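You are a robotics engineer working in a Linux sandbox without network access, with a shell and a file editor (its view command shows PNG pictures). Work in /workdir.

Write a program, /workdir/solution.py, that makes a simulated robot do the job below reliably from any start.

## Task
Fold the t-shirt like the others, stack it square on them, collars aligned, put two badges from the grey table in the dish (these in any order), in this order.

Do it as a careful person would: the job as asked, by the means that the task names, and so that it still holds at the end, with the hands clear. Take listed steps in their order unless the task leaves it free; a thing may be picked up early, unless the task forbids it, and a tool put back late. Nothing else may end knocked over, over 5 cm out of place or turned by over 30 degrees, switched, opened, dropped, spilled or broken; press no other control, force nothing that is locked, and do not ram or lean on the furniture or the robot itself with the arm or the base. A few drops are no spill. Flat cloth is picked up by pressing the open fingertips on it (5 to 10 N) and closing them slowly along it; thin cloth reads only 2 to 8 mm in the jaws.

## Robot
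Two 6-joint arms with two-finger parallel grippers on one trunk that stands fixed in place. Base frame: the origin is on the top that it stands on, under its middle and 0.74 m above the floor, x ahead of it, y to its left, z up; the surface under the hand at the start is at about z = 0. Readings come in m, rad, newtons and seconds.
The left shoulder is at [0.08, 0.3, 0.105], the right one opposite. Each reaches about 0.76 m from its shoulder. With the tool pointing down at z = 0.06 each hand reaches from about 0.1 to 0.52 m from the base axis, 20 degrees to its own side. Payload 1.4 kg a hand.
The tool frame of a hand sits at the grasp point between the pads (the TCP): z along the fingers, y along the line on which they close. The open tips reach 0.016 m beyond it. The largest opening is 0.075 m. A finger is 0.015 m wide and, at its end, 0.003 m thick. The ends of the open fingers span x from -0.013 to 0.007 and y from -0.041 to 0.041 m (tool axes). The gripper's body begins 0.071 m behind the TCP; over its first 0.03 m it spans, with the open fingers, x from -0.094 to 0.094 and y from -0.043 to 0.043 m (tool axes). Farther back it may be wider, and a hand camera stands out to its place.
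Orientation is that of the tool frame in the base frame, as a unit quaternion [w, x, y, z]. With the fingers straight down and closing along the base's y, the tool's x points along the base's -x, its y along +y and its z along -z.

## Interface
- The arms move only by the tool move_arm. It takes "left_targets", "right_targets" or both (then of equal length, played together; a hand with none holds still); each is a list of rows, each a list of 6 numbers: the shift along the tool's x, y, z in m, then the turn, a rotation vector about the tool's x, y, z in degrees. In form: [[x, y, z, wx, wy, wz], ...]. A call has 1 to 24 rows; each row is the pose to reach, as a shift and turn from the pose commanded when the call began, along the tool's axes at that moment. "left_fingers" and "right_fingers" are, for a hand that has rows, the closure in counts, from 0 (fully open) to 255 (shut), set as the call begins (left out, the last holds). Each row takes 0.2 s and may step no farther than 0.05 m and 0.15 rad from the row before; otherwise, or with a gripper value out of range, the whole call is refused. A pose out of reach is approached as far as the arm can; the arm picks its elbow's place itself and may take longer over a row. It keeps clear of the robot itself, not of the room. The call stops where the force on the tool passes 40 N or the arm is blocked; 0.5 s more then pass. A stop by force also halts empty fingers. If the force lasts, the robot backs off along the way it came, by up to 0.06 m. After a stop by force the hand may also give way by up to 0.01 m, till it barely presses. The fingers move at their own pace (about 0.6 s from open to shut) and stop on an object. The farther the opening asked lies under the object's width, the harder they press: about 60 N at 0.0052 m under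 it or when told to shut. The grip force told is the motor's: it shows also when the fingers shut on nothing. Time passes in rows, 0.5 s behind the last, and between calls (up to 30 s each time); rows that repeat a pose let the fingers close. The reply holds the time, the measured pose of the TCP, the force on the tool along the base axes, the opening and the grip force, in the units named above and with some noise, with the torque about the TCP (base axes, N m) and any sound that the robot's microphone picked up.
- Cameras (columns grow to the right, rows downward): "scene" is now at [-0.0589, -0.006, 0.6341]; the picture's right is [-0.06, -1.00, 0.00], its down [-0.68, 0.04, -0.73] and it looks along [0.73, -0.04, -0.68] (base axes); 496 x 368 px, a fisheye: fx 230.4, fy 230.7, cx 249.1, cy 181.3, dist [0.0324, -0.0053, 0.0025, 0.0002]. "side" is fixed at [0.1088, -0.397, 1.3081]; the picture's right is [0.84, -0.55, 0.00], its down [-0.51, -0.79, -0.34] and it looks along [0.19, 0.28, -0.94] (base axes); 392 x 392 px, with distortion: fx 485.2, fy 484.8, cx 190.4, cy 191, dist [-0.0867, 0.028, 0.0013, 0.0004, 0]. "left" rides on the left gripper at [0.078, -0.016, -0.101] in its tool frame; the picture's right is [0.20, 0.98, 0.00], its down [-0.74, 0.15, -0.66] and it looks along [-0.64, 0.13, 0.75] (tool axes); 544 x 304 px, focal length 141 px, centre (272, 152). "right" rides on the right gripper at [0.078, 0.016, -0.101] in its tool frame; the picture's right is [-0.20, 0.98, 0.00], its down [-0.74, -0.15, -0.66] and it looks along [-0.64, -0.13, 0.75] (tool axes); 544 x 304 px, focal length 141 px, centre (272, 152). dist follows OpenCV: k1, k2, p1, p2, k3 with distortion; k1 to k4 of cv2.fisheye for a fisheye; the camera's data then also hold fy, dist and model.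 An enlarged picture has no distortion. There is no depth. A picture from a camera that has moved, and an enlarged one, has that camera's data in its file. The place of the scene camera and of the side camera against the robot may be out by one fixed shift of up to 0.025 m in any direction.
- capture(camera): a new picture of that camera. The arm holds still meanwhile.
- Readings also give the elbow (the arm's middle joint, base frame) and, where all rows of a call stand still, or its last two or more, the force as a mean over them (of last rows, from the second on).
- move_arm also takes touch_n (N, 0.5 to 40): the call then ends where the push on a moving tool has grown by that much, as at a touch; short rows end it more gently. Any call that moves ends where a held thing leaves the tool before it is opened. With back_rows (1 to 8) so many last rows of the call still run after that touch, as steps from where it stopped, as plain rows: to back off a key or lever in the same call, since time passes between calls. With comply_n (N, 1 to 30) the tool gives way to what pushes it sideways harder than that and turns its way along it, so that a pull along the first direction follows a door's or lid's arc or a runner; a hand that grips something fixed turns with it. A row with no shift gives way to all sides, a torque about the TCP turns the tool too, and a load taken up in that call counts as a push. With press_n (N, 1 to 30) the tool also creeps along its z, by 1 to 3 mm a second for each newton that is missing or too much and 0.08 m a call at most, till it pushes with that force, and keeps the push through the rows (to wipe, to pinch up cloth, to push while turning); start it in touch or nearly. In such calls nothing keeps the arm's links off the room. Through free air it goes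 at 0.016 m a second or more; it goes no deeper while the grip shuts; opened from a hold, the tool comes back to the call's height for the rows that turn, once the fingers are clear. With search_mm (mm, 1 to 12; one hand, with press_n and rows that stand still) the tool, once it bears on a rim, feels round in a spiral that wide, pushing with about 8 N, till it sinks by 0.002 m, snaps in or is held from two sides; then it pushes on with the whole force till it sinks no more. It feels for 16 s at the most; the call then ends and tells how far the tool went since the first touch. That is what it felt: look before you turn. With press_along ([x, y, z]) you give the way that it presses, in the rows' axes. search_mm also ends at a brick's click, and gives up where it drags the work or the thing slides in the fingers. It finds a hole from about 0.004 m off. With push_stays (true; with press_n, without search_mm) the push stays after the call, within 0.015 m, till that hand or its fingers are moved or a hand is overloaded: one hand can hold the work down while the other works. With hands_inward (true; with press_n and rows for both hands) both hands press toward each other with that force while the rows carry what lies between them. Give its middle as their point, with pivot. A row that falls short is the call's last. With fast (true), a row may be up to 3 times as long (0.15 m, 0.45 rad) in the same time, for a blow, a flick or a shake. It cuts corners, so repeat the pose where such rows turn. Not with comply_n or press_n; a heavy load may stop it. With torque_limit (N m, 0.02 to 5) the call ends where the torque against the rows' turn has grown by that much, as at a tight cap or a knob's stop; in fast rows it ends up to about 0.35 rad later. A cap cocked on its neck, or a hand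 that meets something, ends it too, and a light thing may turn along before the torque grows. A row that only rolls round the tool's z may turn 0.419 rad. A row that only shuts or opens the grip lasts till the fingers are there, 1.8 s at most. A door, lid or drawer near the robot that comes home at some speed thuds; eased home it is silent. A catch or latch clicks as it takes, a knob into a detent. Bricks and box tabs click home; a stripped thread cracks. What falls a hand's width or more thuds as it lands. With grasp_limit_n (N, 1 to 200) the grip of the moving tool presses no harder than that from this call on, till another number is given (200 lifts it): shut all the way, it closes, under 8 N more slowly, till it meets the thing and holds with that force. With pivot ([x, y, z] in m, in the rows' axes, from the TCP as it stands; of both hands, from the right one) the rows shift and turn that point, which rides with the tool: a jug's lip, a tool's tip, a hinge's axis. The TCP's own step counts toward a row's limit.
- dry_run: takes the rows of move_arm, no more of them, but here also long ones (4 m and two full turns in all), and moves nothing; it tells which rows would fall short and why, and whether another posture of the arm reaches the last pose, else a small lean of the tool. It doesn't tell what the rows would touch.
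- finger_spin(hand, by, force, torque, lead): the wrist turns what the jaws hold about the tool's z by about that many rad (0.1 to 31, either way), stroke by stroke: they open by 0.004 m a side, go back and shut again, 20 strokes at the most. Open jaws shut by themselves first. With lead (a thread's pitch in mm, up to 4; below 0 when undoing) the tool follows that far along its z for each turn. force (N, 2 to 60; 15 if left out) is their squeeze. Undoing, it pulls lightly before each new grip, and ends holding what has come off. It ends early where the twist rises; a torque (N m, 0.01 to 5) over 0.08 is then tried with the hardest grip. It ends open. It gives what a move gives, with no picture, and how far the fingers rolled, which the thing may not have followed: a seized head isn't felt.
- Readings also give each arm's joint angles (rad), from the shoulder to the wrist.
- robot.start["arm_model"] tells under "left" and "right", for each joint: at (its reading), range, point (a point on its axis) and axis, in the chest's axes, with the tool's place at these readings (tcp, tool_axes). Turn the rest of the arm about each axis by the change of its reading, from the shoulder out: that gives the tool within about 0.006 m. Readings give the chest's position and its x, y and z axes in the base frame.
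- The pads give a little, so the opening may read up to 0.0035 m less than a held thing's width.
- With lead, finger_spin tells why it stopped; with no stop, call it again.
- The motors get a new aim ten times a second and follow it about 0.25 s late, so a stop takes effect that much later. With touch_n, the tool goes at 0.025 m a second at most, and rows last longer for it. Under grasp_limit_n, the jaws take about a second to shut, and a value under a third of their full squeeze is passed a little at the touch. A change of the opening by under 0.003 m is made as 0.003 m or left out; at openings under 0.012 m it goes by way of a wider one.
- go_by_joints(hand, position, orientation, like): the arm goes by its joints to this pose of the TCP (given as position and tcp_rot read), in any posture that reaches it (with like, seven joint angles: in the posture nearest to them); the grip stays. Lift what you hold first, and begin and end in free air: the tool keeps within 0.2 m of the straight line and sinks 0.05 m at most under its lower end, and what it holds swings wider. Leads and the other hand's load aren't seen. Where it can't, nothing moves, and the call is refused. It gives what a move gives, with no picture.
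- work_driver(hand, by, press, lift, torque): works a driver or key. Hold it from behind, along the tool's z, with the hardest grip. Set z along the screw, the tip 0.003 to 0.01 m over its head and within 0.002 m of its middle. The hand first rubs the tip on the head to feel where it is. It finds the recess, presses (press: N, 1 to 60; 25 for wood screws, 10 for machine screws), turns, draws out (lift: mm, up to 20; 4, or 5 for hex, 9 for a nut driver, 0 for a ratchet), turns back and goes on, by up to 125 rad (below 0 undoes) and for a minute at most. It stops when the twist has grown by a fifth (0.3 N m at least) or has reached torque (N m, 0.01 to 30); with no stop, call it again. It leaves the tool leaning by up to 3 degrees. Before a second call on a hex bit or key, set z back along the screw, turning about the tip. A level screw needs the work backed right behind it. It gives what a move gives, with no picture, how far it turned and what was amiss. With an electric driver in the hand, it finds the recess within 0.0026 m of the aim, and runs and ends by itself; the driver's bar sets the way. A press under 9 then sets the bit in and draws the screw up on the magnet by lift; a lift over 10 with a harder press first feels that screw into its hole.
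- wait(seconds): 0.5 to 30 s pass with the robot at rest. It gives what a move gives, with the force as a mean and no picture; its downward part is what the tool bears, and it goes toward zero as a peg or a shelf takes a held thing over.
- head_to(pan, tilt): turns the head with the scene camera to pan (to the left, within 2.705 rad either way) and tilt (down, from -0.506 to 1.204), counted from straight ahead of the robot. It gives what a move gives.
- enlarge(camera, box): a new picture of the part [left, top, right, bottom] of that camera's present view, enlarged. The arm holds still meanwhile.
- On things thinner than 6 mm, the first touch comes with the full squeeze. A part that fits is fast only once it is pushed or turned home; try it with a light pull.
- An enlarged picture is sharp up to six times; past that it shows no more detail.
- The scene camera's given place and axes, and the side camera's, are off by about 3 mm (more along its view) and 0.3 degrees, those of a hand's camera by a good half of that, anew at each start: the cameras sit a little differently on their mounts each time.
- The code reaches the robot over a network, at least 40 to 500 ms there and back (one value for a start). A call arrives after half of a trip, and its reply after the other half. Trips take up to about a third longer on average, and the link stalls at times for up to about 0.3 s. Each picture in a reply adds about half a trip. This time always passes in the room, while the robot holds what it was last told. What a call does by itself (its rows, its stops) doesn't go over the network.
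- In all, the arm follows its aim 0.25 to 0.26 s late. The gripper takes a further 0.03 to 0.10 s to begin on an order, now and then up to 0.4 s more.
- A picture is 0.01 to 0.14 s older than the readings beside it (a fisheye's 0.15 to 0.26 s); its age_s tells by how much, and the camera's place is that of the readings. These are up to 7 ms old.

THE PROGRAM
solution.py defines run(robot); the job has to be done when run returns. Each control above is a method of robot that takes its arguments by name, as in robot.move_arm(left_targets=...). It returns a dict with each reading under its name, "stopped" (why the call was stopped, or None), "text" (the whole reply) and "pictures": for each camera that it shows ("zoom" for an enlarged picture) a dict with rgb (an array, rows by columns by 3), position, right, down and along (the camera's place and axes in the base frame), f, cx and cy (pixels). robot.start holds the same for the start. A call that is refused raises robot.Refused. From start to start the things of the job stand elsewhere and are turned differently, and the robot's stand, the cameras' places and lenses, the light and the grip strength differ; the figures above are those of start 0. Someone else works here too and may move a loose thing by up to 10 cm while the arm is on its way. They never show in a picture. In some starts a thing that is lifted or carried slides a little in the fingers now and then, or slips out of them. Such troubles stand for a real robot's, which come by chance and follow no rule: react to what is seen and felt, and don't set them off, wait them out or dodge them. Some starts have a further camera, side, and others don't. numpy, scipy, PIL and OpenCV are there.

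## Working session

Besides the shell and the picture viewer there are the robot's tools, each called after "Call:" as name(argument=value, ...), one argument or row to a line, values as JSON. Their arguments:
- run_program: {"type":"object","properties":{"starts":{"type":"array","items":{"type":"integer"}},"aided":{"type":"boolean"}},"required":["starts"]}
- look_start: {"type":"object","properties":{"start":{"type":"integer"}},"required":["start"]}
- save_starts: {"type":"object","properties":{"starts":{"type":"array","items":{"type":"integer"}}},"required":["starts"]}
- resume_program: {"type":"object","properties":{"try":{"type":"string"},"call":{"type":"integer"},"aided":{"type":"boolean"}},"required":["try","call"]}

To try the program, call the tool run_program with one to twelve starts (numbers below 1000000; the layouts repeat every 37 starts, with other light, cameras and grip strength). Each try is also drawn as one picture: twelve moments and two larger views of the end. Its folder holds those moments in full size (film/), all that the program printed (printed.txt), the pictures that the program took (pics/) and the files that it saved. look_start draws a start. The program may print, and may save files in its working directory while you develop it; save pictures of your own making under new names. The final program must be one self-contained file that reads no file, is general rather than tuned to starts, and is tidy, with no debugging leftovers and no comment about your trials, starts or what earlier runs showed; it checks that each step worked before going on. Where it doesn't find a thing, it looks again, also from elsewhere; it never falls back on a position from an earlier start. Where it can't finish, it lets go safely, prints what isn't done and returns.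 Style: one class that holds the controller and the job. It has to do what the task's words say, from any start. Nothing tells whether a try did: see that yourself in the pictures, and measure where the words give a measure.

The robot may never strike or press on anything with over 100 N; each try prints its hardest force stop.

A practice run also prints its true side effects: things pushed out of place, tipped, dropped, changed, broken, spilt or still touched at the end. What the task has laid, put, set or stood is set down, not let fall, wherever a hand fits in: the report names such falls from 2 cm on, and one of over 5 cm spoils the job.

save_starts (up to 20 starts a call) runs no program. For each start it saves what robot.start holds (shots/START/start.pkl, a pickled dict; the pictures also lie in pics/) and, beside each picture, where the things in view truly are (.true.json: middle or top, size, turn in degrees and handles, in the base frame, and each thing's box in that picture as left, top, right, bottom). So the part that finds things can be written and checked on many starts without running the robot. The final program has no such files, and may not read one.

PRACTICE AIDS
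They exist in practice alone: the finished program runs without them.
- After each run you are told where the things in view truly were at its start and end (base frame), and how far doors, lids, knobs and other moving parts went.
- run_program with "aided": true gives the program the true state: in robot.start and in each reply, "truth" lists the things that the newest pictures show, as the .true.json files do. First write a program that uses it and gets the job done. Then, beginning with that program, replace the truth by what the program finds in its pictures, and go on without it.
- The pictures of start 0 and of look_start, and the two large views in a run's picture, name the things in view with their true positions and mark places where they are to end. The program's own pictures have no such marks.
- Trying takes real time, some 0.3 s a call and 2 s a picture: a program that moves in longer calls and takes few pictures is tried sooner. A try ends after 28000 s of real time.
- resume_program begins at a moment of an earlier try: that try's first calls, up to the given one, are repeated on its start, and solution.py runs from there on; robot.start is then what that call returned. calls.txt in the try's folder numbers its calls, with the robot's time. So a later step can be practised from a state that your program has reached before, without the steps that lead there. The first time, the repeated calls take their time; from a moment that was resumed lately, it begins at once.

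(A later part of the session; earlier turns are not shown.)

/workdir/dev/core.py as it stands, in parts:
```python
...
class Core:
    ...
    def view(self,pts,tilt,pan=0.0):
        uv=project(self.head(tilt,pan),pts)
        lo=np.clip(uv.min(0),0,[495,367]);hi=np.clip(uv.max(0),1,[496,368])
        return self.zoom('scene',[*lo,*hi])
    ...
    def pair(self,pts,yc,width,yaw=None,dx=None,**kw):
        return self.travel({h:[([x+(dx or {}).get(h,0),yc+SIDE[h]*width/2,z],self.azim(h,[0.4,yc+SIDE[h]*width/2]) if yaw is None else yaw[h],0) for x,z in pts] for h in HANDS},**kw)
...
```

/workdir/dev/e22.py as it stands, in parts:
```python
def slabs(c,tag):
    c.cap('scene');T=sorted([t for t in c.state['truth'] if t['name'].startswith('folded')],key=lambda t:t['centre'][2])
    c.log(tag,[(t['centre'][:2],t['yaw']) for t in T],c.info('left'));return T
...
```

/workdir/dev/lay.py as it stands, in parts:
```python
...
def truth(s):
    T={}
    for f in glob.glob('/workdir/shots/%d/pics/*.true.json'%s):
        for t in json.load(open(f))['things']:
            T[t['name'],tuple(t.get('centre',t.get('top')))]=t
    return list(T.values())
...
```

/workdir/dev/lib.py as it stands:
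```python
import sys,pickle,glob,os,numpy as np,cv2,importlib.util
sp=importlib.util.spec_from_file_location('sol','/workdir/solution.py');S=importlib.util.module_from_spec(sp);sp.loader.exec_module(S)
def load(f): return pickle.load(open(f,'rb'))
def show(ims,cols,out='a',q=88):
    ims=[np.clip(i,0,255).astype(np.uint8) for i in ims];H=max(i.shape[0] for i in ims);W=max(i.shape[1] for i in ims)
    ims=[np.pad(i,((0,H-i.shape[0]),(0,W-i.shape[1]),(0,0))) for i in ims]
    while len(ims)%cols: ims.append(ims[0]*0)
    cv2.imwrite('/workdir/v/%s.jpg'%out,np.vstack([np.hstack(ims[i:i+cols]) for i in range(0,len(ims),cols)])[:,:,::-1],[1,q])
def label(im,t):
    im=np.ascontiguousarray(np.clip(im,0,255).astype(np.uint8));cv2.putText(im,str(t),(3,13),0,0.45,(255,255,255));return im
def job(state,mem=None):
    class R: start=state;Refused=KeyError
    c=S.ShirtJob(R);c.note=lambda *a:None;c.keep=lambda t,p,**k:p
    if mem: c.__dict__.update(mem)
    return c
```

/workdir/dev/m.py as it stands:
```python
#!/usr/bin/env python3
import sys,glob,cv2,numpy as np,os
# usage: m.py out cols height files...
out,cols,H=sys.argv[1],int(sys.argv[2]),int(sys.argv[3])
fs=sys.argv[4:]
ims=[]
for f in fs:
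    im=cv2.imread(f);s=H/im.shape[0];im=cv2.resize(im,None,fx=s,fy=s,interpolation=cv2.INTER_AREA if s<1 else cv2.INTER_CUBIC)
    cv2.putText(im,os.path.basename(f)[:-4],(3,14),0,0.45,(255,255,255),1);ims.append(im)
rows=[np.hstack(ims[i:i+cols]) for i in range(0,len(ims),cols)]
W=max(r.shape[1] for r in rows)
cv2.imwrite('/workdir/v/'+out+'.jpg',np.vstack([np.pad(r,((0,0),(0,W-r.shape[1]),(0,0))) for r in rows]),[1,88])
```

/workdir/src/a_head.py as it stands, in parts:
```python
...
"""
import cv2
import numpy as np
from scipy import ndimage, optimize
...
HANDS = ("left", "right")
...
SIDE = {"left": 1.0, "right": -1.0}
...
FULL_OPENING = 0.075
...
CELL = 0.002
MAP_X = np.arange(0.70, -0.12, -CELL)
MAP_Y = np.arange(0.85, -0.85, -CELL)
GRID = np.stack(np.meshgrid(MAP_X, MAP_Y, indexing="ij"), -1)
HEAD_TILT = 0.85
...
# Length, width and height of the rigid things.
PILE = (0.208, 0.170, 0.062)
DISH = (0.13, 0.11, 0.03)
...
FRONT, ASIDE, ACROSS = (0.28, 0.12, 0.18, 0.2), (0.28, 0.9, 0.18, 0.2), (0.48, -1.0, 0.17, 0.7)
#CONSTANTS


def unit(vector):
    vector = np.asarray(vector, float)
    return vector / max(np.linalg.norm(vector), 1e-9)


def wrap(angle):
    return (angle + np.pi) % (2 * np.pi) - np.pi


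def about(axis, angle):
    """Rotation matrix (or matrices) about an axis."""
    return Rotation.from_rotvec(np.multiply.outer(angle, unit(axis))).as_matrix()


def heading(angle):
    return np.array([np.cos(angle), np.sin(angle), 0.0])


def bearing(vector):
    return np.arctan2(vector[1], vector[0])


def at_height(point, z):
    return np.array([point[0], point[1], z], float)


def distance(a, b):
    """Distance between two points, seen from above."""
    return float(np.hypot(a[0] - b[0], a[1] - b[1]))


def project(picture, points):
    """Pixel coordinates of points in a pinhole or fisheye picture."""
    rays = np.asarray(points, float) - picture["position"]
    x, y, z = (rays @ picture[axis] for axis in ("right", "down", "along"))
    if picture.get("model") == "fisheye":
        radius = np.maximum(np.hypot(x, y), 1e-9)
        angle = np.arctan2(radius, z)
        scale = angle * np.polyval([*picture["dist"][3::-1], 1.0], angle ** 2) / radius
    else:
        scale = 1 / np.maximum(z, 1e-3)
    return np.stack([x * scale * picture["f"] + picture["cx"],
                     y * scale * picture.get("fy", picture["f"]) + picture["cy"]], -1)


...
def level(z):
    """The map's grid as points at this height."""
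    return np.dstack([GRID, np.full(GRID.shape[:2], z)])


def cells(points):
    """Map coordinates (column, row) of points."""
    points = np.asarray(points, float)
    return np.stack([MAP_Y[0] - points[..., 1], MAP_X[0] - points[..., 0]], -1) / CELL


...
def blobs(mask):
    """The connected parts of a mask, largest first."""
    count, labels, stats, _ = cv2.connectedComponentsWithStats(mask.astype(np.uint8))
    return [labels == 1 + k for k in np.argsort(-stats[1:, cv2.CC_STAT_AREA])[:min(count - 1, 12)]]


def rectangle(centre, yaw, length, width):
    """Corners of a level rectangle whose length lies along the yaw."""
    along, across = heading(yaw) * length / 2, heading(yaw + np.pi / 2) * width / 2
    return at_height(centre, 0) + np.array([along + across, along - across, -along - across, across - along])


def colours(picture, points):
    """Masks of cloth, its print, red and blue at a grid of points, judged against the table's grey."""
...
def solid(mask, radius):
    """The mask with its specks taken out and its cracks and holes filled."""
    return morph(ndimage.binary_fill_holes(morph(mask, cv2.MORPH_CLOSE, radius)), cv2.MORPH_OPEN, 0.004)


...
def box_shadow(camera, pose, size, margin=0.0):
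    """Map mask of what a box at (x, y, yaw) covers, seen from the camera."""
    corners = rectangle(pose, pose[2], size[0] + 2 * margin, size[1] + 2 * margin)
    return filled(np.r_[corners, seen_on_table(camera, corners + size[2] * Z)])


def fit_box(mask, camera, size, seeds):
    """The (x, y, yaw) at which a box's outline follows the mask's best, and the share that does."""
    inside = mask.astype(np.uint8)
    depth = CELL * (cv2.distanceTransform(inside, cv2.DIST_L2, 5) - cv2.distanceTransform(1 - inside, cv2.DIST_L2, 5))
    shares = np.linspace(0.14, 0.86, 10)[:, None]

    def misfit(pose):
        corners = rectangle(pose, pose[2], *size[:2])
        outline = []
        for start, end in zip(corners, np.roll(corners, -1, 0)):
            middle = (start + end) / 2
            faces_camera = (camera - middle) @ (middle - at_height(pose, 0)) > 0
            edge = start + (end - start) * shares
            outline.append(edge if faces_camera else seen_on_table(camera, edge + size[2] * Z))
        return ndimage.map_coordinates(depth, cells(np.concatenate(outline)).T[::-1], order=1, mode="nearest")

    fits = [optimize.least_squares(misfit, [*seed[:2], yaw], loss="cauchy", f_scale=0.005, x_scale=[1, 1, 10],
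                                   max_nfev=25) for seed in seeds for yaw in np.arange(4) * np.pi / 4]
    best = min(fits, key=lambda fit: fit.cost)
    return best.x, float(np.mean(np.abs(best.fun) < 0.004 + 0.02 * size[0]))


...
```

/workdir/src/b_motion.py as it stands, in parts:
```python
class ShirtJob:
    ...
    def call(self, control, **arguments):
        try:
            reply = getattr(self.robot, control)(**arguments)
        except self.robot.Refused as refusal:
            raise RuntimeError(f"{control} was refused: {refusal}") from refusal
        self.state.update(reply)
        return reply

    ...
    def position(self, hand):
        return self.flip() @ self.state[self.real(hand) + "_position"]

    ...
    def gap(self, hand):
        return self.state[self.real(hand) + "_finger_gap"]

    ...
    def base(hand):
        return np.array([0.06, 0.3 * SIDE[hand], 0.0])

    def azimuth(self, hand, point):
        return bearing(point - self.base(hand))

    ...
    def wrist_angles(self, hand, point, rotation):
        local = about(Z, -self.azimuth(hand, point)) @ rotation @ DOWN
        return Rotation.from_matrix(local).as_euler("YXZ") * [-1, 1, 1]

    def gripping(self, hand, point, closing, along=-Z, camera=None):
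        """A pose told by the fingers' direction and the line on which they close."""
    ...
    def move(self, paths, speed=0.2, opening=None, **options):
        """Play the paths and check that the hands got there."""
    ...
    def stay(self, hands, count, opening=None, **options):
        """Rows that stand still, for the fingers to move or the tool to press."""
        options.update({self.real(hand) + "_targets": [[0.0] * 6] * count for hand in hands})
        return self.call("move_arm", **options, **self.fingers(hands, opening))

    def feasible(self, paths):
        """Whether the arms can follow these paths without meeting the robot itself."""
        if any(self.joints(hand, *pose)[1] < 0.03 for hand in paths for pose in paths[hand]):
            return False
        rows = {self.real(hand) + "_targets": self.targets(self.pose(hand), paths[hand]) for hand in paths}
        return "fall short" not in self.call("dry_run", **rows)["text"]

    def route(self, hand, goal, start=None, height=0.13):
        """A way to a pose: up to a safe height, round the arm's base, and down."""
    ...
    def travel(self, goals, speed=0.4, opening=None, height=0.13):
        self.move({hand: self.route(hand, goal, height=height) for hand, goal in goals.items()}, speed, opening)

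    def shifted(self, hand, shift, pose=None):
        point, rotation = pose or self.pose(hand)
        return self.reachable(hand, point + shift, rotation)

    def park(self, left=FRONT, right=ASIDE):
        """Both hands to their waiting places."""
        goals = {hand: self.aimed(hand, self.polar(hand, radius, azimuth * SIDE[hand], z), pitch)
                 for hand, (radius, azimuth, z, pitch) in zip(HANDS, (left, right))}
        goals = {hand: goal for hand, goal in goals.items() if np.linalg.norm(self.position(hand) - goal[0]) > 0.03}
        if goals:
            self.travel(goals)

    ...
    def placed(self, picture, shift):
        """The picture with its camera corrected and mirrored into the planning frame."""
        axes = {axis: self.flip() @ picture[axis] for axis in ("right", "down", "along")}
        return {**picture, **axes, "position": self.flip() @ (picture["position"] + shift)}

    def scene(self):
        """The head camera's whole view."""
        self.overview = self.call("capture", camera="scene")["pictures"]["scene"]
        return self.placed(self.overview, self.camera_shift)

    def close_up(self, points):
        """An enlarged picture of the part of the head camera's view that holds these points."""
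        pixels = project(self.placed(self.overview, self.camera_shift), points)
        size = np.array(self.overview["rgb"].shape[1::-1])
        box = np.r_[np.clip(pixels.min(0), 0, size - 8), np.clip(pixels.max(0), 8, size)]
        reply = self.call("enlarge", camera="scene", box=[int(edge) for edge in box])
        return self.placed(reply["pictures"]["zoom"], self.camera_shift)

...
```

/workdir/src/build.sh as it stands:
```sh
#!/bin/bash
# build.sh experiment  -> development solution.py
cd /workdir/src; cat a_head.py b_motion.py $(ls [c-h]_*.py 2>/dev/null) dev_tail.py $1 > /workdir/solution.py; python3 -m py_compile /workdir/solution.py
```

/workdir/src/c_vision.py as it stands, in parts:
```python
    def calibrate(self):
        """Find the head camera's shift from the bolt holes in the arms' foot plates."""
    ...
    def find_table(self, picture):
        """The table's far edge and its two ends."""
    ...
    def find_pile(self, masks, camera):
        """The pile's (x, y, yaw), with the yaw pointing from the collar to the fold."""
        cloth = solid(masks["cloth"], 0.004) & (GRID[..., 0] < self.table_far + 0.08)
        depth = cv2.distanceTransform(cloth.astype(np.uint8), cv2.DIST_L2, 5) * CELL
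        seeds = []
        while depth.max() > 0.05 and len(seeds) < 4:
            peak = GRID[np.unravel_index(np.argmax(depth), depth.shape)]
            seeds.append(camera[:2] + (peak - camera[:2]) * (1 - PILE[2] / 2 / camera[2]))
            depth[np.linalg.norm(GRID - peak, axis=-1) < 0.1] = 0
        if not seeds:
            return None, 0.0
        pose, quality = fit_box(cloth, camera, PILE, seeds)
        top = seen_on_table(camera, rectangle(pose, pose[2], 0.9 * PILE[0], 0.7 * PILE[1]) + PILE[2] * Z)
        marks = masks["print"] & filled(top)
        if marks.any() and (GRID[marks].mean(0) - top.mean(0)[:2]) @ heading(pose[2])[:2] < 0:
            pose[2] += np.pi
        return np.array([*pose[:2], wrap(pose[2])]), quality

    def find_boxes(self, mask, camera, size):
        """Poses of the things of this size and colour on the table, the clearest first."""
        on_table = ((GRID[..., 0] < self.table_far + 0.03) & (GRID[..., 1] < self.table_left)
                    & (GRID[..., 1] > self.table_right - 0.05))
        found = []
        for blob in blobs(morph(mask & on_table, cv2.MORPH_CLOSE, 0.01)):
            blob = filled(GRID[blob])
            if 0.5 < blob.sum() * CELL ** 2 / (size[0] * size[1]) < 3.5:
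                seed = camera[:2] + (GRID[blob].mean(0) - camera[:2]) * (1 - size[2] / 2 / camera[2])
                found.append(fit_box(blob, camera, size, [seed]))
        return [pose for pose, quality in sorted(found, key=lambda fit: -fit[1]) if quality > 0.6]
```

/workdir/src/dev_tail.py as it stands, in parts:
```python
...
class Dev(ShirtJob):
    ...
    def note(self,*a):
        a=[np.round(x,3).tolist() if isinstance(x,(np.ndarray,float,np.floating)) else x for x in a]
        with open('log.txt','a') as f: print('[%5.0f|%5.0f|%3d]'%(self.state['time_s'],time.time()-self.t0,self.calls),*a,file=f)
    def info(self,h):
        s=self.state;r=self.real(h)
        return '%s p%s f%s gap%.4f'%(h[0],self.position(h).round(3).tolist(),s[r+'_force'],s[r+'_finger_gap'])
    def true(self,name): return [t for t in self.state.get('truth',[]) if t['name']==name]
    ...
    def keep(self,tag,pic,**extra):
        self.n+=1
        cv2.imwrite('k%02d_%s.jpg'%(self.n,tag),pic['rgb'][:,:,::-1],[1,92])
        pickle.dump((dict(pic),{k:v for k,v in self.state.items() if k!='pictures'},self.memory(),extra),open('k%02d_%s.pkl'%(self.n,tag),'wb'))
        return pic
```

```bash
cd /workdir/src; python3 - <<'E'
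s=open('a_head.py').read()
s=s.replace('PILE = (0.208, 0.170, 0.062)','PILE = (0.208, 0.174, 0.062)')
s=s.replace('#CONSTANTS\n','''PILE_MARGIN = 0.011             # by how much the pile's bulk passes the outline that it shows
PACKAGE_HEIGHT = 0.022          # of the folded shirt
TIPS = 0.024                    # height of the TCP when the open fingertips are about to touch
#CONSTANTS
''')
s=s.replace('def fit_box(mask, camera, size, seeds):','def fit_box(mask, camera, size, seeds):').replace('''optimize.least_squares(misfit, [*seed[:2], yaw], loss="cauchy", f_scale=0.005, x_scale=[1, 1, 10],
                                   max_nfev=25) for seed in seeds for yaw in np.arange(4) * np.pi / 4]''','''optimize.least_squares(misfit, seed, loss="cauchy", f_scale=0.005, x_scale=[1, 1, 10], max_nfev=25)
            for seed in seeds]''')
s+='''
def seeds_at(camera, spot, size):
    """First guesses at the pose of a box whose middle shows at this spot of the map."""
    middle = camera[:2] + (spot - camera[:2]) * (1 - size[2] / 2 / camera[2])
    return [np.r_[middle, yaw] for yaw in np.arange(4) * np.pi / 4]

'''
open('a_head.py','w').write(s)
s=open('c_vision.py').read()
s=s.replace('seeds.append(camera[:2] + (peak - camera[:2]) * (1 - PILE[2] / 2 / camera[2]))','seeds += seeds_at(camera, peak, PILE)').replace('len(seeds) < 4','len(seeds) < 16')
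s=s.replace('''                seed = camera[:2] + (GRID[blob].mean(0) - camera[:2]) * (1 - size[2] / 2 / camera[2])
                found.append(fit_box(blob, camera, size, [seed]))''','''                found.append(fit_box(blob, camera, size, seeds_at(camera, GRID[blob].mean(0), size)))''')
s+='''
    def survey(self):
        """Calibrate, find the table and the pile, and choose the planning frame."""
        self.call("head_to", pan=0.0, tilt=HEAD_TILT)
        self.park(FRONT, FRONT)
        self.scene()
        self.calibrate()
        pictures = [self.scene()]
        for stance in ((ACROSS, FRONT), (FRONT, ACROSS)):
            self.park(*stance)
            pictures.append(self.scene())
        self.find_table(pictures[0])
        views = [colours(picture, level(0)) for picture in pictures]
        masks = {name: np.any([view[name] for view in views], axis=0) for name in ("cloth", "print")}
        pile, quality = self.find_pile(masks, pictures[0]["position"])
        self.note('survey', self.camera_shift, self.table_far, self.table_left, self.table_right, pile, quality)
        if quality < 0.3:
            raise RuntimeError("the pile was not found")
        if pile[1] < 0:
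            self.mirror = -self.mirror
            self.table_left, self.table_right = -self.table_right, -self.table_left
            pile = pile * [1, -1, -1]
        self.pile = pile
        self.middle = max(-0.04, self.table_right + 0.36)

    def look_at_pile(self):
        """Measure the pile anew near where it is thought to be."""
        size = (*PILE[:2], PILE[2] + PACKAGE_HEIGHT * self.stacked)
        cloth = np.zeros(GRID.shape[:2], bool)
        for left in (FRONT, ACROSS) if self.pile[1] > 0.39 else (FRONT,):
            self.park(left)
            picture = self.keep('pile', self.close_up(rectangle(self.pile, 0, 0.44, 0.44) + 0.04 * Z))
            cloth |= colours(picture, level(0))["cloth"]
        shifts = [np.r_[reach * heading(angle)[:2], 0] for reach in (0.03, 0.08) for angle in np.arange(5) * 1.26]
        pose, quality = fit_box(solid(cloth, 0.004), picture["position"], size, [self.pile + shift for shift in shifts])
        self.note('pile seen', pose, quality, self.slabs())
        if quality < 0.3:
            raise RuntimeError("the pile was not seen clearly")
        self.pile = pose
        return pose
'''
open('c_vision.py','w').write(s)
s=open('b_motion.py').read()
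s=s.replace('#INIT\n','''        self.table_far = self.table_left = self.table_right = None
        self.middle = 0.0           # y of the line along which the shirt is laid out
        self.pile = None            # (x, y, yaw) of the pile as last seen
        self.pile_home = None       # where the pile lay before it was moved
        self.dish_home = None       # where the dish stood before it was moved
        self.stacked = False
''')
open('b_motion.py','w').write(s)
s=open('dev_tail.py').read()
s+='''    def slabs(self):
        T=sorted(self.true('folded yellow t-shirt'),key=lambda t:t['centre'][2]);m=self.mirror
        return [(t['centre'][0],m*t['centre'][1],round(m*float(wrap(np.radians(t['yaw']-90))),2)) for t in T]
    def shirt(self):
        T=self.true('yellow t-shirt')
        return T and (np.array(T[0]['own_corners']+[T[0]['neck']])*[1,self.mirror,1]).round(2).tolist()
'''
open('dev_tail.py','w').write(s)
E
cat > e_pile.py <<'E'

    # ---------------------------------------------------------------- the pile

    def drag_pile(self, goal):
        """Slide the pile under lightly pressing fingertips."""
        pile, turn = self.pile, wrap(goal[2] - self.pile[2])
        turn = np.clip(turn, *np.array([-4, 4]) * distance(pile, goal))
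        start = self.gripping("left", at_height(pile, PILE[2] + TIPS),
                              heading(self.azimuth("left", at_height(pile, 0)) + np.pi / 2 - turn / 2))
        self.travel({"left": self.shifted("left", 0.04 * Z, start)}, opening=FULL_OPENING, height=0.15)
        self.move({"left": [start]}, speed=0.12)
        self.stay(["left"], 5, press_n=3)
        point, rotation = self.pose("left")
        way = at_height(goal - pile, 0)
        end = point + way + 0.012 * unit(way), about(Z, turn) @ rotation
        self.move({"left": [end]}, speed=0.1, press_n=3)
        self.note('dragged', self.info('left'))
        self.move({"left": [self.shifted("left", 0.06 * Z)]})
        self.pile = np.r_[goal[:2], pile[2] + turn]

    def push_pile(self, goal):
        """Steer the pile along an arc with both fingertips against the foot of one side."""
        pile, turn = self.pile, wrap(goal[2] - self.pile[2])
        length = max(distance(pile, goal), 0.02)
        turn = np.clip(turn, -6 * length, 6 * length)
        slants = wrap(bearing(goal - pile) - pile[2] - turn / 2 - np.arange(4) * np.pi / 2)
        side = int(np.argmin(np.abs(slants)))
        slant = np.clip(slants[side], -0.4, 0.4)
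        length *= np.cos(slants[side] - slant)
        depth = PILE[side % 2] / 2 + PILE_MARGIN
        offset = np.clip(-depth * np.tan(slant) - 0.006 * turn / length, -0.045, 0.045)
        camera = self.base("left") - at_height((pile + goal) / 2, 0)
        flip = np.sign(camera @ heading(pile[2] + side * np.pi / 2 + turn / 2))

        def contact(centre, angle, back=0.0):
            forward, across = heading(angle), heading(angle + np.pi / 2)
            point = at_height(centre, TIPS + 0.003) - (depth + 0.004 + back) * forward + offset * across
            return self.gripping("left", point, across, 0.28 * forward - Z, flip * forward)

        centre, angle = at_height(pile, 0), pile[2] + side * np.pi / 2
        path = [contact(centre, angle, 0.022), contact(centre, angle)]
        for _ in range(4):
            centre, angle = centre + length / 4 * heading(angle + slant + turn / 8), angle + turn / 4
            path.append(contact(centre, angle))
        self.note('push', side, slant, turn, length, [self.wrist_angles('left', *path[k]).round(2).tolist() for k in (0, -1)])
        self.travel({"left": self.shifted("left", 0.1 * Z, path[0])}, opening=FULL_OPENING, height=0.15)
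        self.move({"left": path[:1]}, speed=0.15)
        self.move({"left": path[1:]}, speed=0.1)
        self.keep('pushed', self.close_up(rectangle(centre, 0, 0.4, 0.4) + 0.04 * Z))
        away = contact(centre, angle, 0.02)
        self.move({"left": [away, self.shifted("left", 0.11 * Z, away)]})
        self.pile = np.r_[centre[:2], pile[2] + turn]

    def shift_pile(self, goal, within, turn_within):
        """Bring the pile to a pose, looking after each stroke."""
        for _ in range(6):
            pile = self.look_at_pile()
            if distance(pile, goal) < within and abs(wrap(goal[2] - pile[2])) < turn_within:
                return
            if self.pile_home is None:
                self.pile_home = pile
            if self.stacked:
                self.push_pile(goal)
            else:
                self.drag_pile(goal)
        raise RuntimeError("the pile did not get to its place")
E
cat > f_cloth.py <<'E'

    # ---------------------------------------------------------------- handling cloth

    def look_at_shirt(self, z=0.004):
        """Map masks of the shirt and of its print."""
        self.park()
        picture = self.keep('shirt', self.close_up(rectangle([0.33, self.middle], 0, 0.56, 0.7)))
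        masks = colours(picture, level(z))
        camera = picture["position"] - z * Z
        cloth = masks["cloth"] & ~box_shadow(camera, self.pile, (*PILE[:2], PILE[2] - z), PILE_MARGIN)
        parts = blobs(solid(cloth & (GRID[..., 0] < self.table_far + 0.03), 0.004))
        if not parts or parts[0].sum() * CELL ** 2 < 0.008:
            raise RuntimeError("the shirt was not found")
        return parts[0], masks["print"] & parts[0]

    def pinch(self, grips, opening=0.04):
        """Press the open fingertips on the cloth and close them, for each hand at its pose."""
        self.travel({hand: self.shifted(hand, 0.05 * Z, pose) for hand, pose in grips.items()},
                    opening=opening, height=0.12)
        for wider in (0.012, 0.024, None):
            self.move(grips and {hand: [pose] for hand, pose in grips.items()}, speed=0.15)
            self.stay(grips, 5, press_n=6)
            self.stay(grips, 1, opening=0.0)
            self.note('pinch', *[self.info(hand) for hand in grips])
            grips = {hand: pose for hand, pose in grips.items() if not self.holds(hand)}
            if not grips:
                return
            if wider:
                self.move({hand: [self.shifted(hand, 0.03 * Z, pose)] for hand, pose in grips.items()},
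                          opening=opening + wider)
        raise RuntimeError("the fingers caught no cloth")

    def holds(self, hand):
        return 0.0004 < self.gap(hand) < 0.02

    def release(self, hands=HANDS, back=0.0):
        """Let go of the cloth and draw the fingers out of it."""
        self.stay(hands, 1, opening=0.028)
        out = {hand: self.shifted(hand, -back * self.rotation(hand)[:, 2] + 0.005 * Z) for hand in hands}
        self.move({hand: [pose, self.shifted(hand, 0.07 * Z, pose)] for hand, pose in out.items()}, speed=0.24)

    def corner_grips(self, middle, yaw, width, leans, forward=0.0):
        """Poses of both hands astride the two ends of an edge that lies across the yaw.

        The hands lean in from the sides to keep clear of each other, and may be tipped forward.
        """
        along, across = heading(yaw), heading(yaw + np.pi / 2)
        tip = about(across, -forward)
        return {hand: self.gripping(hand, middle + SIDE[hand] * width / 2 * across, tip @ along,
                                    tip @ (-SIDE[hand] * np.sin(lean) * across - np.cos(lean) * Z),
                                    SIDE[hand] * across - 0.3 * along) for hand, lean in zip(HANDS, leans)}

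    def carry_cloth(self, poses, speed=0.15):
        """Move both hands through pairs of poses, and check that they still hold the cloth."""
        self.move({hand: [pair[hand] for pair in poses] for hand in HANDS}, speed)
        if not all(self.holds(hand) for hand in HANDS):
            raise RuntimeError("the cloth slipped out of the fingers")

    @staticmethod
    def measure_folded(mask):
        """Middle, yaw, length and width of a folded shirt that lies roughly along x."""
        points = GRID[mask]
        best = None
        for yaw in np.arange(-0.4, 0.4, 0.01):
            axes = about(Z, yaw)[:2, :2]
            low, high = np.percentile(points @ axes, [1, 99], axis=0)
            if best is None or np.prod(high - low) < np.prod(best[2]):
                best = at_height(axes @ (low + high) / 2, 0), yaw, high - low
        return best[0], best[1], *(best[2] / 0.98)

    def stack(self):
        """Lift the folded shirt by the corners of its fold and draw it onto the pile."""
        middle, yaw, length, width = self.measure_folded(self.look_at_shirt(0.012)[0])
        self.note('package', middle, yaw, length, width)
        inset, span, leans = 0.018, width - 0.036, (0.2, 0.7)
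        edge = middle + (length / 2 - inset) * heading(yaw)
        self.pinch(self.corner_grips(edge + (TIPS + 0.002) * Z, yaw, span, leans), opening=0.05)
        span += 0.008
        self.carry_cloth([self.corner_grips(edge - back * heading(yaw) + z * Z, yaw, span, leans, forward)
                          for back, z, forward in ((0.01, 0.1, 0.1), (0.06, 0.19, 0.3), (0.12, 0.3, 0.5))])
        self.keep('hang', self.close_up([[0.3, y, z] for y in (-0.2, 0.35) for z in (0, 0.4)]))

        def over_pile(ahead, z, forward):
            spot = at_height(self.pile, PILE[2] + z) + ahead * heading(self.pile[2])
            return self.corner_grips(spot, self.pile[2], span, leans, forward)

        near, far = -PILE[0] / 2 - PILE_MARGIN, length / 2 - inset
        self.carry_cloth([over_pile(near - 0.015, 0.24, 0.5), over_pile(near - 0.015, 0.19, 0.4)])
        self.keep('hang', self.close_up([[0.3, y, z] for y in (0.0, 0.45) for z in (0, 0.35)]))
        self.carry_cloth([over_pile(near + 0.06, 0.155, 0.3), over_pile(near + 0.14, 0.095, 0.1),
                          over_pile(far, TIPS + 0.008, 0.0)], speed=0.12)
        self.note('laid', self.info('left'), self.info('right'))
        self.keep('laid', self.close_up(rectangle(self.pile, 0, 0.36, 0.36) + 0.06 * Z))
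        self.release(back=0.02)
        self.stacked = True
E
sed -i 's/self.move(grips and {hand/self.move({hand/' f_cloth.py
cat > x1.py <<'E'
def run(robot):
    c=Dev(robot);c.call('head_to',pan=0.0,tilt=HEAD_TILT);c.park(FRONT,FRONT);c.scene();c.calibrate();c.find_table(c.scene())
    c.pile=np.array([0.264,0.234,0]);c.middle=-0.04
    try:
        c.shift_pile(np.array([0.37,0.24,0]),0.02,0.15)
        c.stack();c.look_at_pile();c.keep('side',c.placed(c.call('capture',camera='side')['pictures']['side'],0));c.note(c.shirt(),c.true('yellow t-shirt'))
        c.shift_pile(c.pile_home,0.025,0.25);c.note(c.shirt())
    except RuntimeError as e: c.note('failed',e)
E
./build.sh x1.py
```

```text
(no output)
```

Call:
resume_program(
  try="027_start34",
  call=90,
  aided=true,
)

```text
start 34: the program ran to its end; ended at 202 s after 48 calls; force stops 0; side effects: shirt pile was pushed out of place; picture: runs/030_start34/film.png
truly, at the start (base frame, m): yellow t-shirt middle [0.311, -0.186, 0.022], its own corners (two of the hem, then the upper outer ends) [[0.364, -0.17, 0.003], [0.306, -0.191, 0.002], [0.287, -0.12, 0.001], [0.338, -0.306, 0.002]], the middle of its top edge [0.26, -0.214, 0.002], 22% lying open; badge middle [0.397, -0.503, 0.008], turned 148.0 degrees; badge dish top [0.072, -0.529, 0.004], turned 22.0 degrees; badge middle [0.393, -0.348, 0.008], turned 13.0 degrees; dish middle [0.072, -0.529, 0.015], turned 22.0 degrees; folded yellow t-shirt middle [0.264, 0.234, 0.052], turned 90.0 degrees; folded yellow t-shirt middle [0.256, 0.229, 0.031], turned 91.0 degrees; folded yellow t-shirt middle [0.264, 0.237, 0.01], turned 89.0 degrees; fire extinguisher middle [0.801, 0.359, 0.07], turned 0.0 degrees
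truly, at the end (base frame, m): yellow t-shirt middle [0.388, -0.035, 0.016], its own corners (two of the hem, then the upper outer ends) [[0.332, 0.03, 0.027], [0.331, -0.039, 0.016], [0.378, -0.044, 0.015], [0.374, 0.023, 0.007]], the middle of its top edge [0.295, -0.037, 0.002], 28% lying open; badge middle [0.397, -0.503, 0.008], turned 148.0 degrees; badge dish top [0.072, -0.529, 0.004], turned 22.0 degrees; badge middle [0.393, -0.348, 0.008], turned 13.0 degrees; folded yellow t-shirt middle [0.375, 0.247, 0.052], turned 57.0 degrees; folded yellow t-shirt middle [0.306, 0.241, 0.031], turned 77.0 degrees; folded yellow t-shirt middle [0.31, 0.245, 0.01], turned 75.0 degrees; dish middle [0.072, -0.529, 0.015], turned 22.0 degrees
```

```bash
cd /workdir; d=$(ls -d runs/* | tail -1); cat $d/log.txt | cut -c1-400; python3 dev/m.py a 4 400 $d/k*.jpg
```

```text
[  152|    8|  8] pile seen [0.259, 0.23, -0.001] 0.675 [(0.264, 0.237, -0.02), (0.256, 0.229, 0.02), (0.264, 0.234, 0.0)]
[  158|   14| 12] dragged l p[0.377, 0.24, 0.077] f[-6.5, 1.0, 0.3] gap0.0746
[  161|   18| 15] pile seen [0.313, 0.251, -0.234] 0.625 [(0.271, 0.24, -0.03), (0.266, 0.232, 0.0), (0.319, 0.257, -0.24)]
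[  168|   24| 19] dragged l p[0.378, 0.238, 0.078] f[-1.2, 0.2, 0.9] gap0.0746
[  170|   29| 22] pile seen [0.342, 0.252, -0.393] 0.6 [(0.288, 0.246, -0.12), (0.283, 0.238, -0.07), (0.349, 0.257, -0.42)]
[  176|   34| 26] dragged l p[0.378, 0.235, 0.077] f[-6.3, 0.9, -0.9] gap0.0748
[  179|   40| 29] pile seen [0.356, 0.247, -0.476] 0.625 [(0.3, 0.247, -0.19), (0.295, 0.243, -0.16), (0.363, 0.251, -0.51)]
[  184|   46| 33] dragged l p[0.38, 0.237, 0.079] f[-4.9, 1.4, 0.1] gap0.0748
[  187|   51| 36] pile seen [0.358, 0.246, -0.508] 0.625 [(0.301, 0.247, -0.21), (0.297, 0.243, -0.17), (0.365, 0.25, -0.51)]
[  192|   57| 40] dragged l p[0.376, 0.236, 0.079] f[-5.2, 1.8, -1.0] gap0.0746
[  195|   62| 43] pile seen [0.364, 0.243, -0.541] 0.6 [(0.306, 0.246, -0.24), (0.302, 0.242, -0.21), (0.371, 0.248, -0.54)]
[  201|   69| 47] dragged l p[0.377, 0.235, 0.079] f[-6.2, 2.2, -0.9] gap0.0746
[  202|   71| 48] failed the pile did not get to its place
```

View /workdir/v/a.jpg

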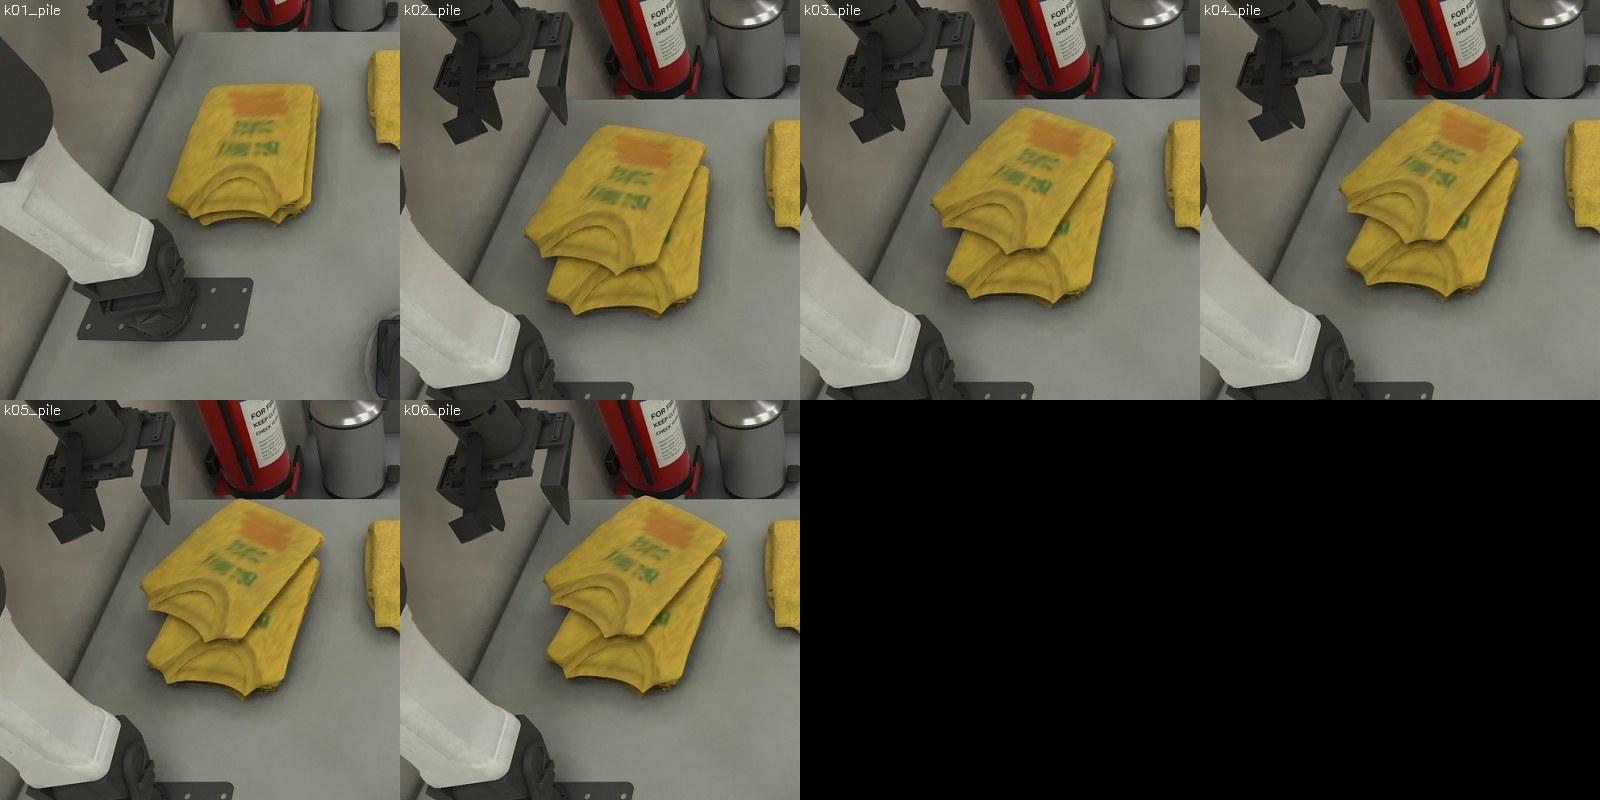

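```bash
cd /workdir/src; cat > e_pile.py <<'E'

    # ---------------------------------------------------------------- the pile

    @staticmethod
    def strokes():
        """The arcs along which two fingertips can steer the pile, in the pile's own frame.

        Each has the fingers' (x, y, direction of push), the pile's poses on the way, and a cost.
        """
        contacts, courses, costs = [], [], []
        for side, slant, bend in itertools.product(range(4), np.arange(-4, 5) * 0.1,
                                                   (0, 0.8, -0.8, 1.8, -1.8, 3, -3, 5, -5, 7, -7)):
            normal, depth = side * np.pi / 2, PILE[side % 2] / 2 + PILE_MARGIN
            offset = -depth * np.tan(slant) - 0.006 * bend
            if abs(offset) < 0.052:
                contact = np.clip(offset, -0.044, 0.044) * heading(normal + np.pi / 2) - (depth + 0.004) * heading(normal)
                turns = bend * 0.02 * np.arange(23)
                steps = 0.02 * np.exp(1j * (normal + slant + (turns[1:] + turns[:-1]) / 2))
                course = np.r_[0, np.cumsum(steps)]
                contacts.append([*contact[:2], normal])
                courses.append(np.c_[course.real, course.imag, turns])
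                costs.append(slant ** 2 + 0.003 * bend ** 2)
        return np.array(contacts), np.array(courses), np.array(costs)

    def can_push(self, piles, contacts, blocked):
        """Along each course of the pile, up to where the table is free and the hand has room."""
        rim = np.array([[x, y, 0] for x in (-1, 0, 1) for y in (-1, 0, 1) if x or y])
        free = piles[..., 0] < self.table_far - 0.09
        for point in rim * (np.array(PILE) / 2 + PILE_MARGIN):
            column, row = np.moveaxis(cells(compose(piles, point)).astype(int), -1, 0)
            free &= ~blocked[np.clip(row, 0, len(MAP_X) - 1), np.clip(column, 0, len(MAP_Y) - 1)]
        free[..., :2] = True
        x, y, normal = np.moveaxis(compose(piles, contacts), -1, 0)
        base = self.base("left")
        radius, azimuth = np.hypot(x - base[0], y - base[1]), np.arctan2(y - base[1], x - base[0])
        free &= y + 0.094 * np.abs(np.sin(normal)) + 0.043 * np.abs(np.cos(normal)) < self.table_left + 0.02
        free &= radius < (0.5 + 0.06 * np.cos(normal - azimuth) if self.stacked else 0.57)
        free &= (x > 0.12) | (y > 0.4)
        free &= np.abs(piles[..., 2] - piles[..., :1, 2]) < 1.7
        ways = []
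        for roll in np.abs(wrap(normal - azimuth)), np.abs(wrap(normal - azimuth + np.pi)):
            clear = radius > np.where((roll > 0.7) & (roll < 1.6), 0.14, 0.175) + 0.015 * (np.arange(piles.shape[-2]) == 0)
            ways.append(np.logical_and.accumulate(free & clear & (roll < 1.9), axis=-1))
        return ways[0] | ways[1]

    def plan_push(self, goal, slack, blocked, banned):
        """The first stroke (contact, course) of the shortest series that takes the pile to the goal."""
        contacts, courses, costs = self.strokes()
        states, firsts, spent = self.pile[None], None, np.zeros(1)
        for _ in range(6):
            piles = compose(states[:, None, None], courses)
            possible = self.can_push(piles, contacts[:, None], blocked)
            possible[..., 0] = False
            if firsts is None:
                possible[:, [any(np.allclose(contact, ban, atol=0.02) for ban in banned) for contact in contacts]] = False
            state, stroke, step = np.nonzero(possible)
            if not len(state):
                break
            states, spent = piles[possible], spent[state] + costs[stroke] + 0.02 * step
            firsts = np.c_[stroke, step] if firsts is None else firsts[state]
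            errors = np.c_[states[:, :2] - goal[:2], wrap(states[:, 2] - goal[2])]
            misses = np.linalg.norm(errors / slack, axis=1)
            if misses.min() < 0.7:
                stroke, step = firsts[np.argmin(np.where(misses < 0.7, misses + spent, np.inf))]
                return contacts[stroke], courses[stroke, :step + 1]
            order = np.argsort(np.linalg.norm(errors * [1, 1, 0.15], axis=1) + 0.03 * spent)[:40000]
            distinct = np.unique(np.round(states[order] / [0.03, 0.03, 0.25]), axis=0, return_index=True)[1]
            kept = order[np.sort(distinct)[:120]]
            states, firsts, spent = states[kept], firsts[kept], spent[kept]
        raise RuntimeError("no way was found to slide the pile")

    def push_pile(self, contact, course):
        """Push with both fingertips against one side; False if the arm cannot."""
        places = compose(compose(self.pile, course), contact)
        places = places[np.unique(np.linspace(0, len(places) - 1, 7).astype(int))]
        lean = 0.25 if self.stacked else 0.0

        def touching(place, way, back=0.0):
            forward, across = heading(place[2]), heading(place[2] + np.pi / 2)
            point = at_height(place, TIPS) - back * forward
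            slope = min(lean, (self.table_left - 0.075 - point[1]) / 0.09) if forward[1] < -0.5 else lean
            point, rotation = self.gripping("left", point, across, max(slope, -0.25) * forward - Z, way * forward)
            return point + (0.04 * abs(rotation[2, 1]) + 0.003) * Z, rotation

        for way in (-1, 1):
            start, end = touching(places[0], way, 0.02), touching(places[-1], way, 0.015)
            above = self.shifted("left", 0.09 * Z, start)
            path = [touching(place, way) for place in places]
            if self.feasible({"left": self.route("left", above) + [start] + path + [end]}):
                break
        else:
            return False
        self.note('push', contact, course[-1], way, [self.wrist_angles('left', *path[k]).round(2).tolist() for k in (0, -1)])
        self.travel({"left": above}, opening=FULL_OPENING)
        self.move({"left": [start]}, speed=0.1)
        if self.position("left")[2] > start[0][2] + 0.012:
            self.move({"left": [above]})
            return True
        self.move({"left": path}, speed=0.1)
        self.pile = compose(self.pile, course[-1])
        self.keep('pushed', self.close_up(rectangle(self.pile, 0, 0.4, 0.4) + 0.04 * Z))
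        self.move({"left": [end, self.shifted("left", 0.1 * Z, end)]})
        return True

    def shift_pile(self, goal, slack, keep_off=None):
        """Bring the pile to within the slack (x, y, yaw) of a pose, looking after each stroke."""
        blocked = (GRID[..., 1] > self.table_left + 0.01) | (GRID[..., 0] < 0.0)
        blocked |= (GRID[..., 0] < 0.105) & (GRID[..., 1] < 0.41)
        if keep_off is not None:
            blocked |= keep_off
        for _ in range(9):
            pile = self.look_at_pile()
            if np.linalg.norm(np.r_[pile[:2] - goal[:2], wrap(pile[2] - goal[2])] / slack) < 1:
                return
            if self.pile_home is None:
                self.pile_home = pile
            banned = []
            while True:
                contact, course = self.plan_push(goal, slack, blocked, banned)
                if self.push_pile(contact, course):
                    break
                self.note('banned', contact)
                banned.append(contact)
        raise RuntimeError("the pile did not get to its place")
E
python3 - <<'E'
s=open('a_head.py').read()
s=s.replace('import cv2\n','import itertools\n\nimport cv2\n')
s=s.replace('def project(picture','''def compose(pose, step):
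    """Poses (x, y, yaw) reached by steps that are told in the poses' own frames."""
    cos, sin = np.cos(pose[..., 2]), np.sin(pose[..., 2])
    return np.stack([pose[..., 0] + cos * step[..., 0] - sin * step[..., 1],
                     pose[..., 1] + sin * step[..., 0] + cos * step[..., 1], pose[..., 2] + step[..., 2]], -1)


def project(picture''')
open('a_head.py','w').write(s)
E
cat > x1.py <<'E'
def run(robot):
    c=Dev(robot);c.call('head_to',pan=0.0,tilt=HEAD_TILT);c.park(FRONT,FRONT);c.scene();c.calibrate();c.find_table(c.scene())
    c.pile=np.array([0.264,0.234,0]);c.middle=-0.04
    try:
        c.shift_pile(np.array([0.365,0.28,0]),[0.025,0.02,0.2])
        c.stack();c.look_at_pile();c.keep('side',c.placed(c.call('capture',camera='side')['pictures']['side'],0));c.note(c.shirt(),c.true('yellow t-shirt'))
        c.shift_pile(c.pile_home,[0.025,0.025,0.25]);c.note(c.shirt())
    except RuntimeError as e: c.note('failed',e)
E
./build.sh x1.py; cd ..; cat > dev/t_plan.py <<'E'
import sys,time;sys.path.insert(0,'/workdir/dev')
from lib import *
from lay import truth
np.set_printoptions(precision=2,suppress=True,linewidth=200)
G=S.GRID
for s in range(37):
    T=truth(s);t=max([t for t in T if t['name'].startswith('folded')],key=lambda t:t['centre'][2]);m=np.sign(t['centre'][1])
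    home=np.array([t['centre'][0],m*t['centre'][1],S.wrap(m*np.radians(t['yaw']-90))])
    c=job({});c.table_far=0.5 if s in(18,20,23,29) else 0.65 if m<0 else 0.55
    c.table_left=min(e for e in (0.485,0.685,0.74,0.835) if e>home[1]+0.17)
    bl=(G[...,1]>c.table_left+0.01)|(G[...,0]<0)|((G[...,0]<0.105)&(G[...,1]<0.41));out='';t0=time.time();c.pile=home
    for goal,slack,st,ko in((np.array([0.365,0.28,0]),[0.025,0.02,0.2],False,(G[...,1]<0.08)&(G[...,0]>0.26)&(home[1]>0.33)),(home,[0.025,0.025,0.25],True,False)):
        c.stacked=st;out+=' | '
        for k in range(7):
            if np.linalg.norm(np.r_[c.pile[:2]-goal[:2],S.wrap(c.pile[2]-goal[2])]/slack)<1: break
            try: ct,co=c.plan_push(goal,slack,bl|ko,[])
            except RuntimeError: out+='FAIL';break
            c.pile=S.compose(c.pile,co[-1]);out+='s%d:%.2f/%.1f '%(round(ct[2]/1.57),0.02*(len(co)-1),co[-1,2])
    print(s,home,c.table_left,out,'%.1fs'%(time.time()-t0))
E
python3 dev/t_plan.py
```

```text
0 [0.35 0.47 0.37] 0.685  | s3:0.20/-0.4  | s1:0.20/0.4  0.0s
1 [ 0.29  0.65 -0.47] 0.835  | s0:0.24/-0.2 s3:0.22/0.7  | s1:0.28/0.2 s1:0.10/-0.7  1.1s
2 [ 0.38  0.15 -0.19] 0.485  | s1:0.14/0.3  | s3:0.14/-0.3  0.0s
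3 [0.28 0.43 0.19] 0.685  | s3:0.18/-0.1  | s1:0.18/0.1  0.0s
4 [0.37 0.51 0.52] 0.685  | s3:0.24/-0.7 s2:0.06/0.2  | s1:0.24/0.4  0.5s
5 [0.35 0.63 0.4 ] 0.835  | s3:0.34/-0.3 s2:0.04/-0.1  | s1:0.26/0.2 s1:0.10/0.2  1.1s
6 [0.32 0.26 0.42] 0.485  | s0:0.06/-0.3  | s2:0.06/0.3  0.0s
7 [0.34 0.52 0.4 ] 0.74  | s3:0.24/-0.4  | s1:0.24/0.4  0.0s
8 [0.37 0.6  0.3 ] 0.835  | s3:0.32/-0.3  | s1:0.32/0.3  0.0s
9 [ 0.4   0.27 -0.56] 0.485  | s0:0.04/0.1 s2:0.08/0.4  | s3:0.12/-0.6 s1:0.12/0.1  1.1s
10 [0.34 0.58 0.33] 0.835  | s3:0.30/-0.2  | s1:0.30/0.2  0.0s
11 [0.34 0.42 0.26] 0.685  | s3:0.14/-0.3  | s1:0.14/0.3  0.0s
12 [0.31 0.26 0.28] 0.485  | s0:0.14/0.1 s2:0.08/-0.4  | s2:0.06/0.3  0.6s
13 [0.38 0.61 0.03] 0.835  | s3:0.34/0.0  | s1:0.24/0.0 s1:0.10/0.0  0.6s
14 [0.26 0.53 0.14] 0.74  | s3:0.28/-0.2  | s1:0.28/0.2  0.0s
15 [ 0.38  0.42 -0.44] 0.685  | s3:0.14/0.4  | s1:0.10/-0.3 s1:0.04/-0.1  0.6s
16 [0.34 0.49 0.28] 0.685  | s3:0.20/-0.4  | s1:0.20/0.4  0.0s
17 [0.3  0.6  0.56] 0.835  | s3:0.32/-0.6  | s1:0.32/0.6  0.0s
18 [ 0.29  0.32 -0.37] 0.685  | s1:0.10/0.5 s3:0.14/-0.1  | s2:0.08/-0.4  0.6s
19 [ 0.33  0.22 -0.31] 0.485  | s1:0.06/0.3  | s3:0.06/-0.3  0.0s
20 [0.29 0.21 0.  ] 0.485  | s0:0.06/0.0 s1:0.06/-0.0  | s2:0.08/0.0 s3:0.04/0.0  1.1s
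21 [0.17 0.56 2.81] 0.74  | s2:0.22/-1.5 s3:0.18/-1.3 s2:0.04/0.0  | s1:0.24/1.7 s0:0.14/1.0  2.3s
22 [ 0.23  0.61 -0.47] 0.835  | s0:0.28/-0.5 s3:0.14/1.0  | s1:0.26/0.2 s1:0.10/-0.7  1.2s
23 [ 0.33  0.51 -0.12] 0.685  | s0:0.06/0.1 s3:0.22/0.0  | s1:0.18/0.0 s1:0.06/-0.1  1.3s
24 [0.34 0.58 0.44] 0.835  | s3:0.30/-0.5  | s1:0.30/0.5  0.0s
25 [0.27 0.36 2.93] 0.685  | s3:0.20/-0.6 s1:0.22/-0.7 s3:0.24/-1.7  | s2:0.12/0.8 s0:0.24/1.7 s1:0.08/0.4  3.5s
26 [0.26 0.57 2.93] 0.835  | s2:0.28/-1.4 s2:0.22/-1.5  | s1:0.22/1.5 s0:0.18/1.3 s2:0.08/0.1  2.2s
27 [0.28 0.16 0.56] 0.485  | s0:0.12/-0.6 s1:0.06/0.0  | s3:0.10/0.3 s2:0.08/0.2  1.1s
28 [ 0.34  0.49 -0.1 ] 0.685  | s3:0.20/0.2  | s1:0.20/0.0  0.0s
29 [ 0.28  0.27 -0.51] 0.485  | s3:0.10/-0.3 s1:0.16/0.8  | s2:0.10/-0.5  0.4s
30 [ 0.35  0.62 -0.52] 0.835  | s3:0.30/0.5 s3:0.04/-0.0  | s1:0.18/0.0 s1:0.16/-0.5  1.1s
31 [0.33 0.4  0.49] 0.685  | s3:0.12/-0.6  | s1:0.12/0.6  0.0s
32 [ 0.4   0.45 -0.42] 0.685  | s3:0.16/0.5  | s1:0.10/-0.2 s1:0.06/-0.3  0.6s
33 [0.3  0.25 0.45] 0.485  | s0:0.08/-0.4  | s2:0.08/0.4  0.0s
34 [0.26 0.23 0.  ] 0.485  | s3:0.16/0.0 s1:0.22/0.0  | s2:0.12/0.0  0.5s
35 [0.29 0.47 0.17] 0.685  | s3:0.20/-0.2  | s1:0.20/0.2  0.0s
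36 [ 0.29  0.48 -0.42] 0.685  | s0:0.14/0.0 s3:0.14/0.4  | s1:0.16/-0.1 s2:0.10/-0.3  1.0s
```

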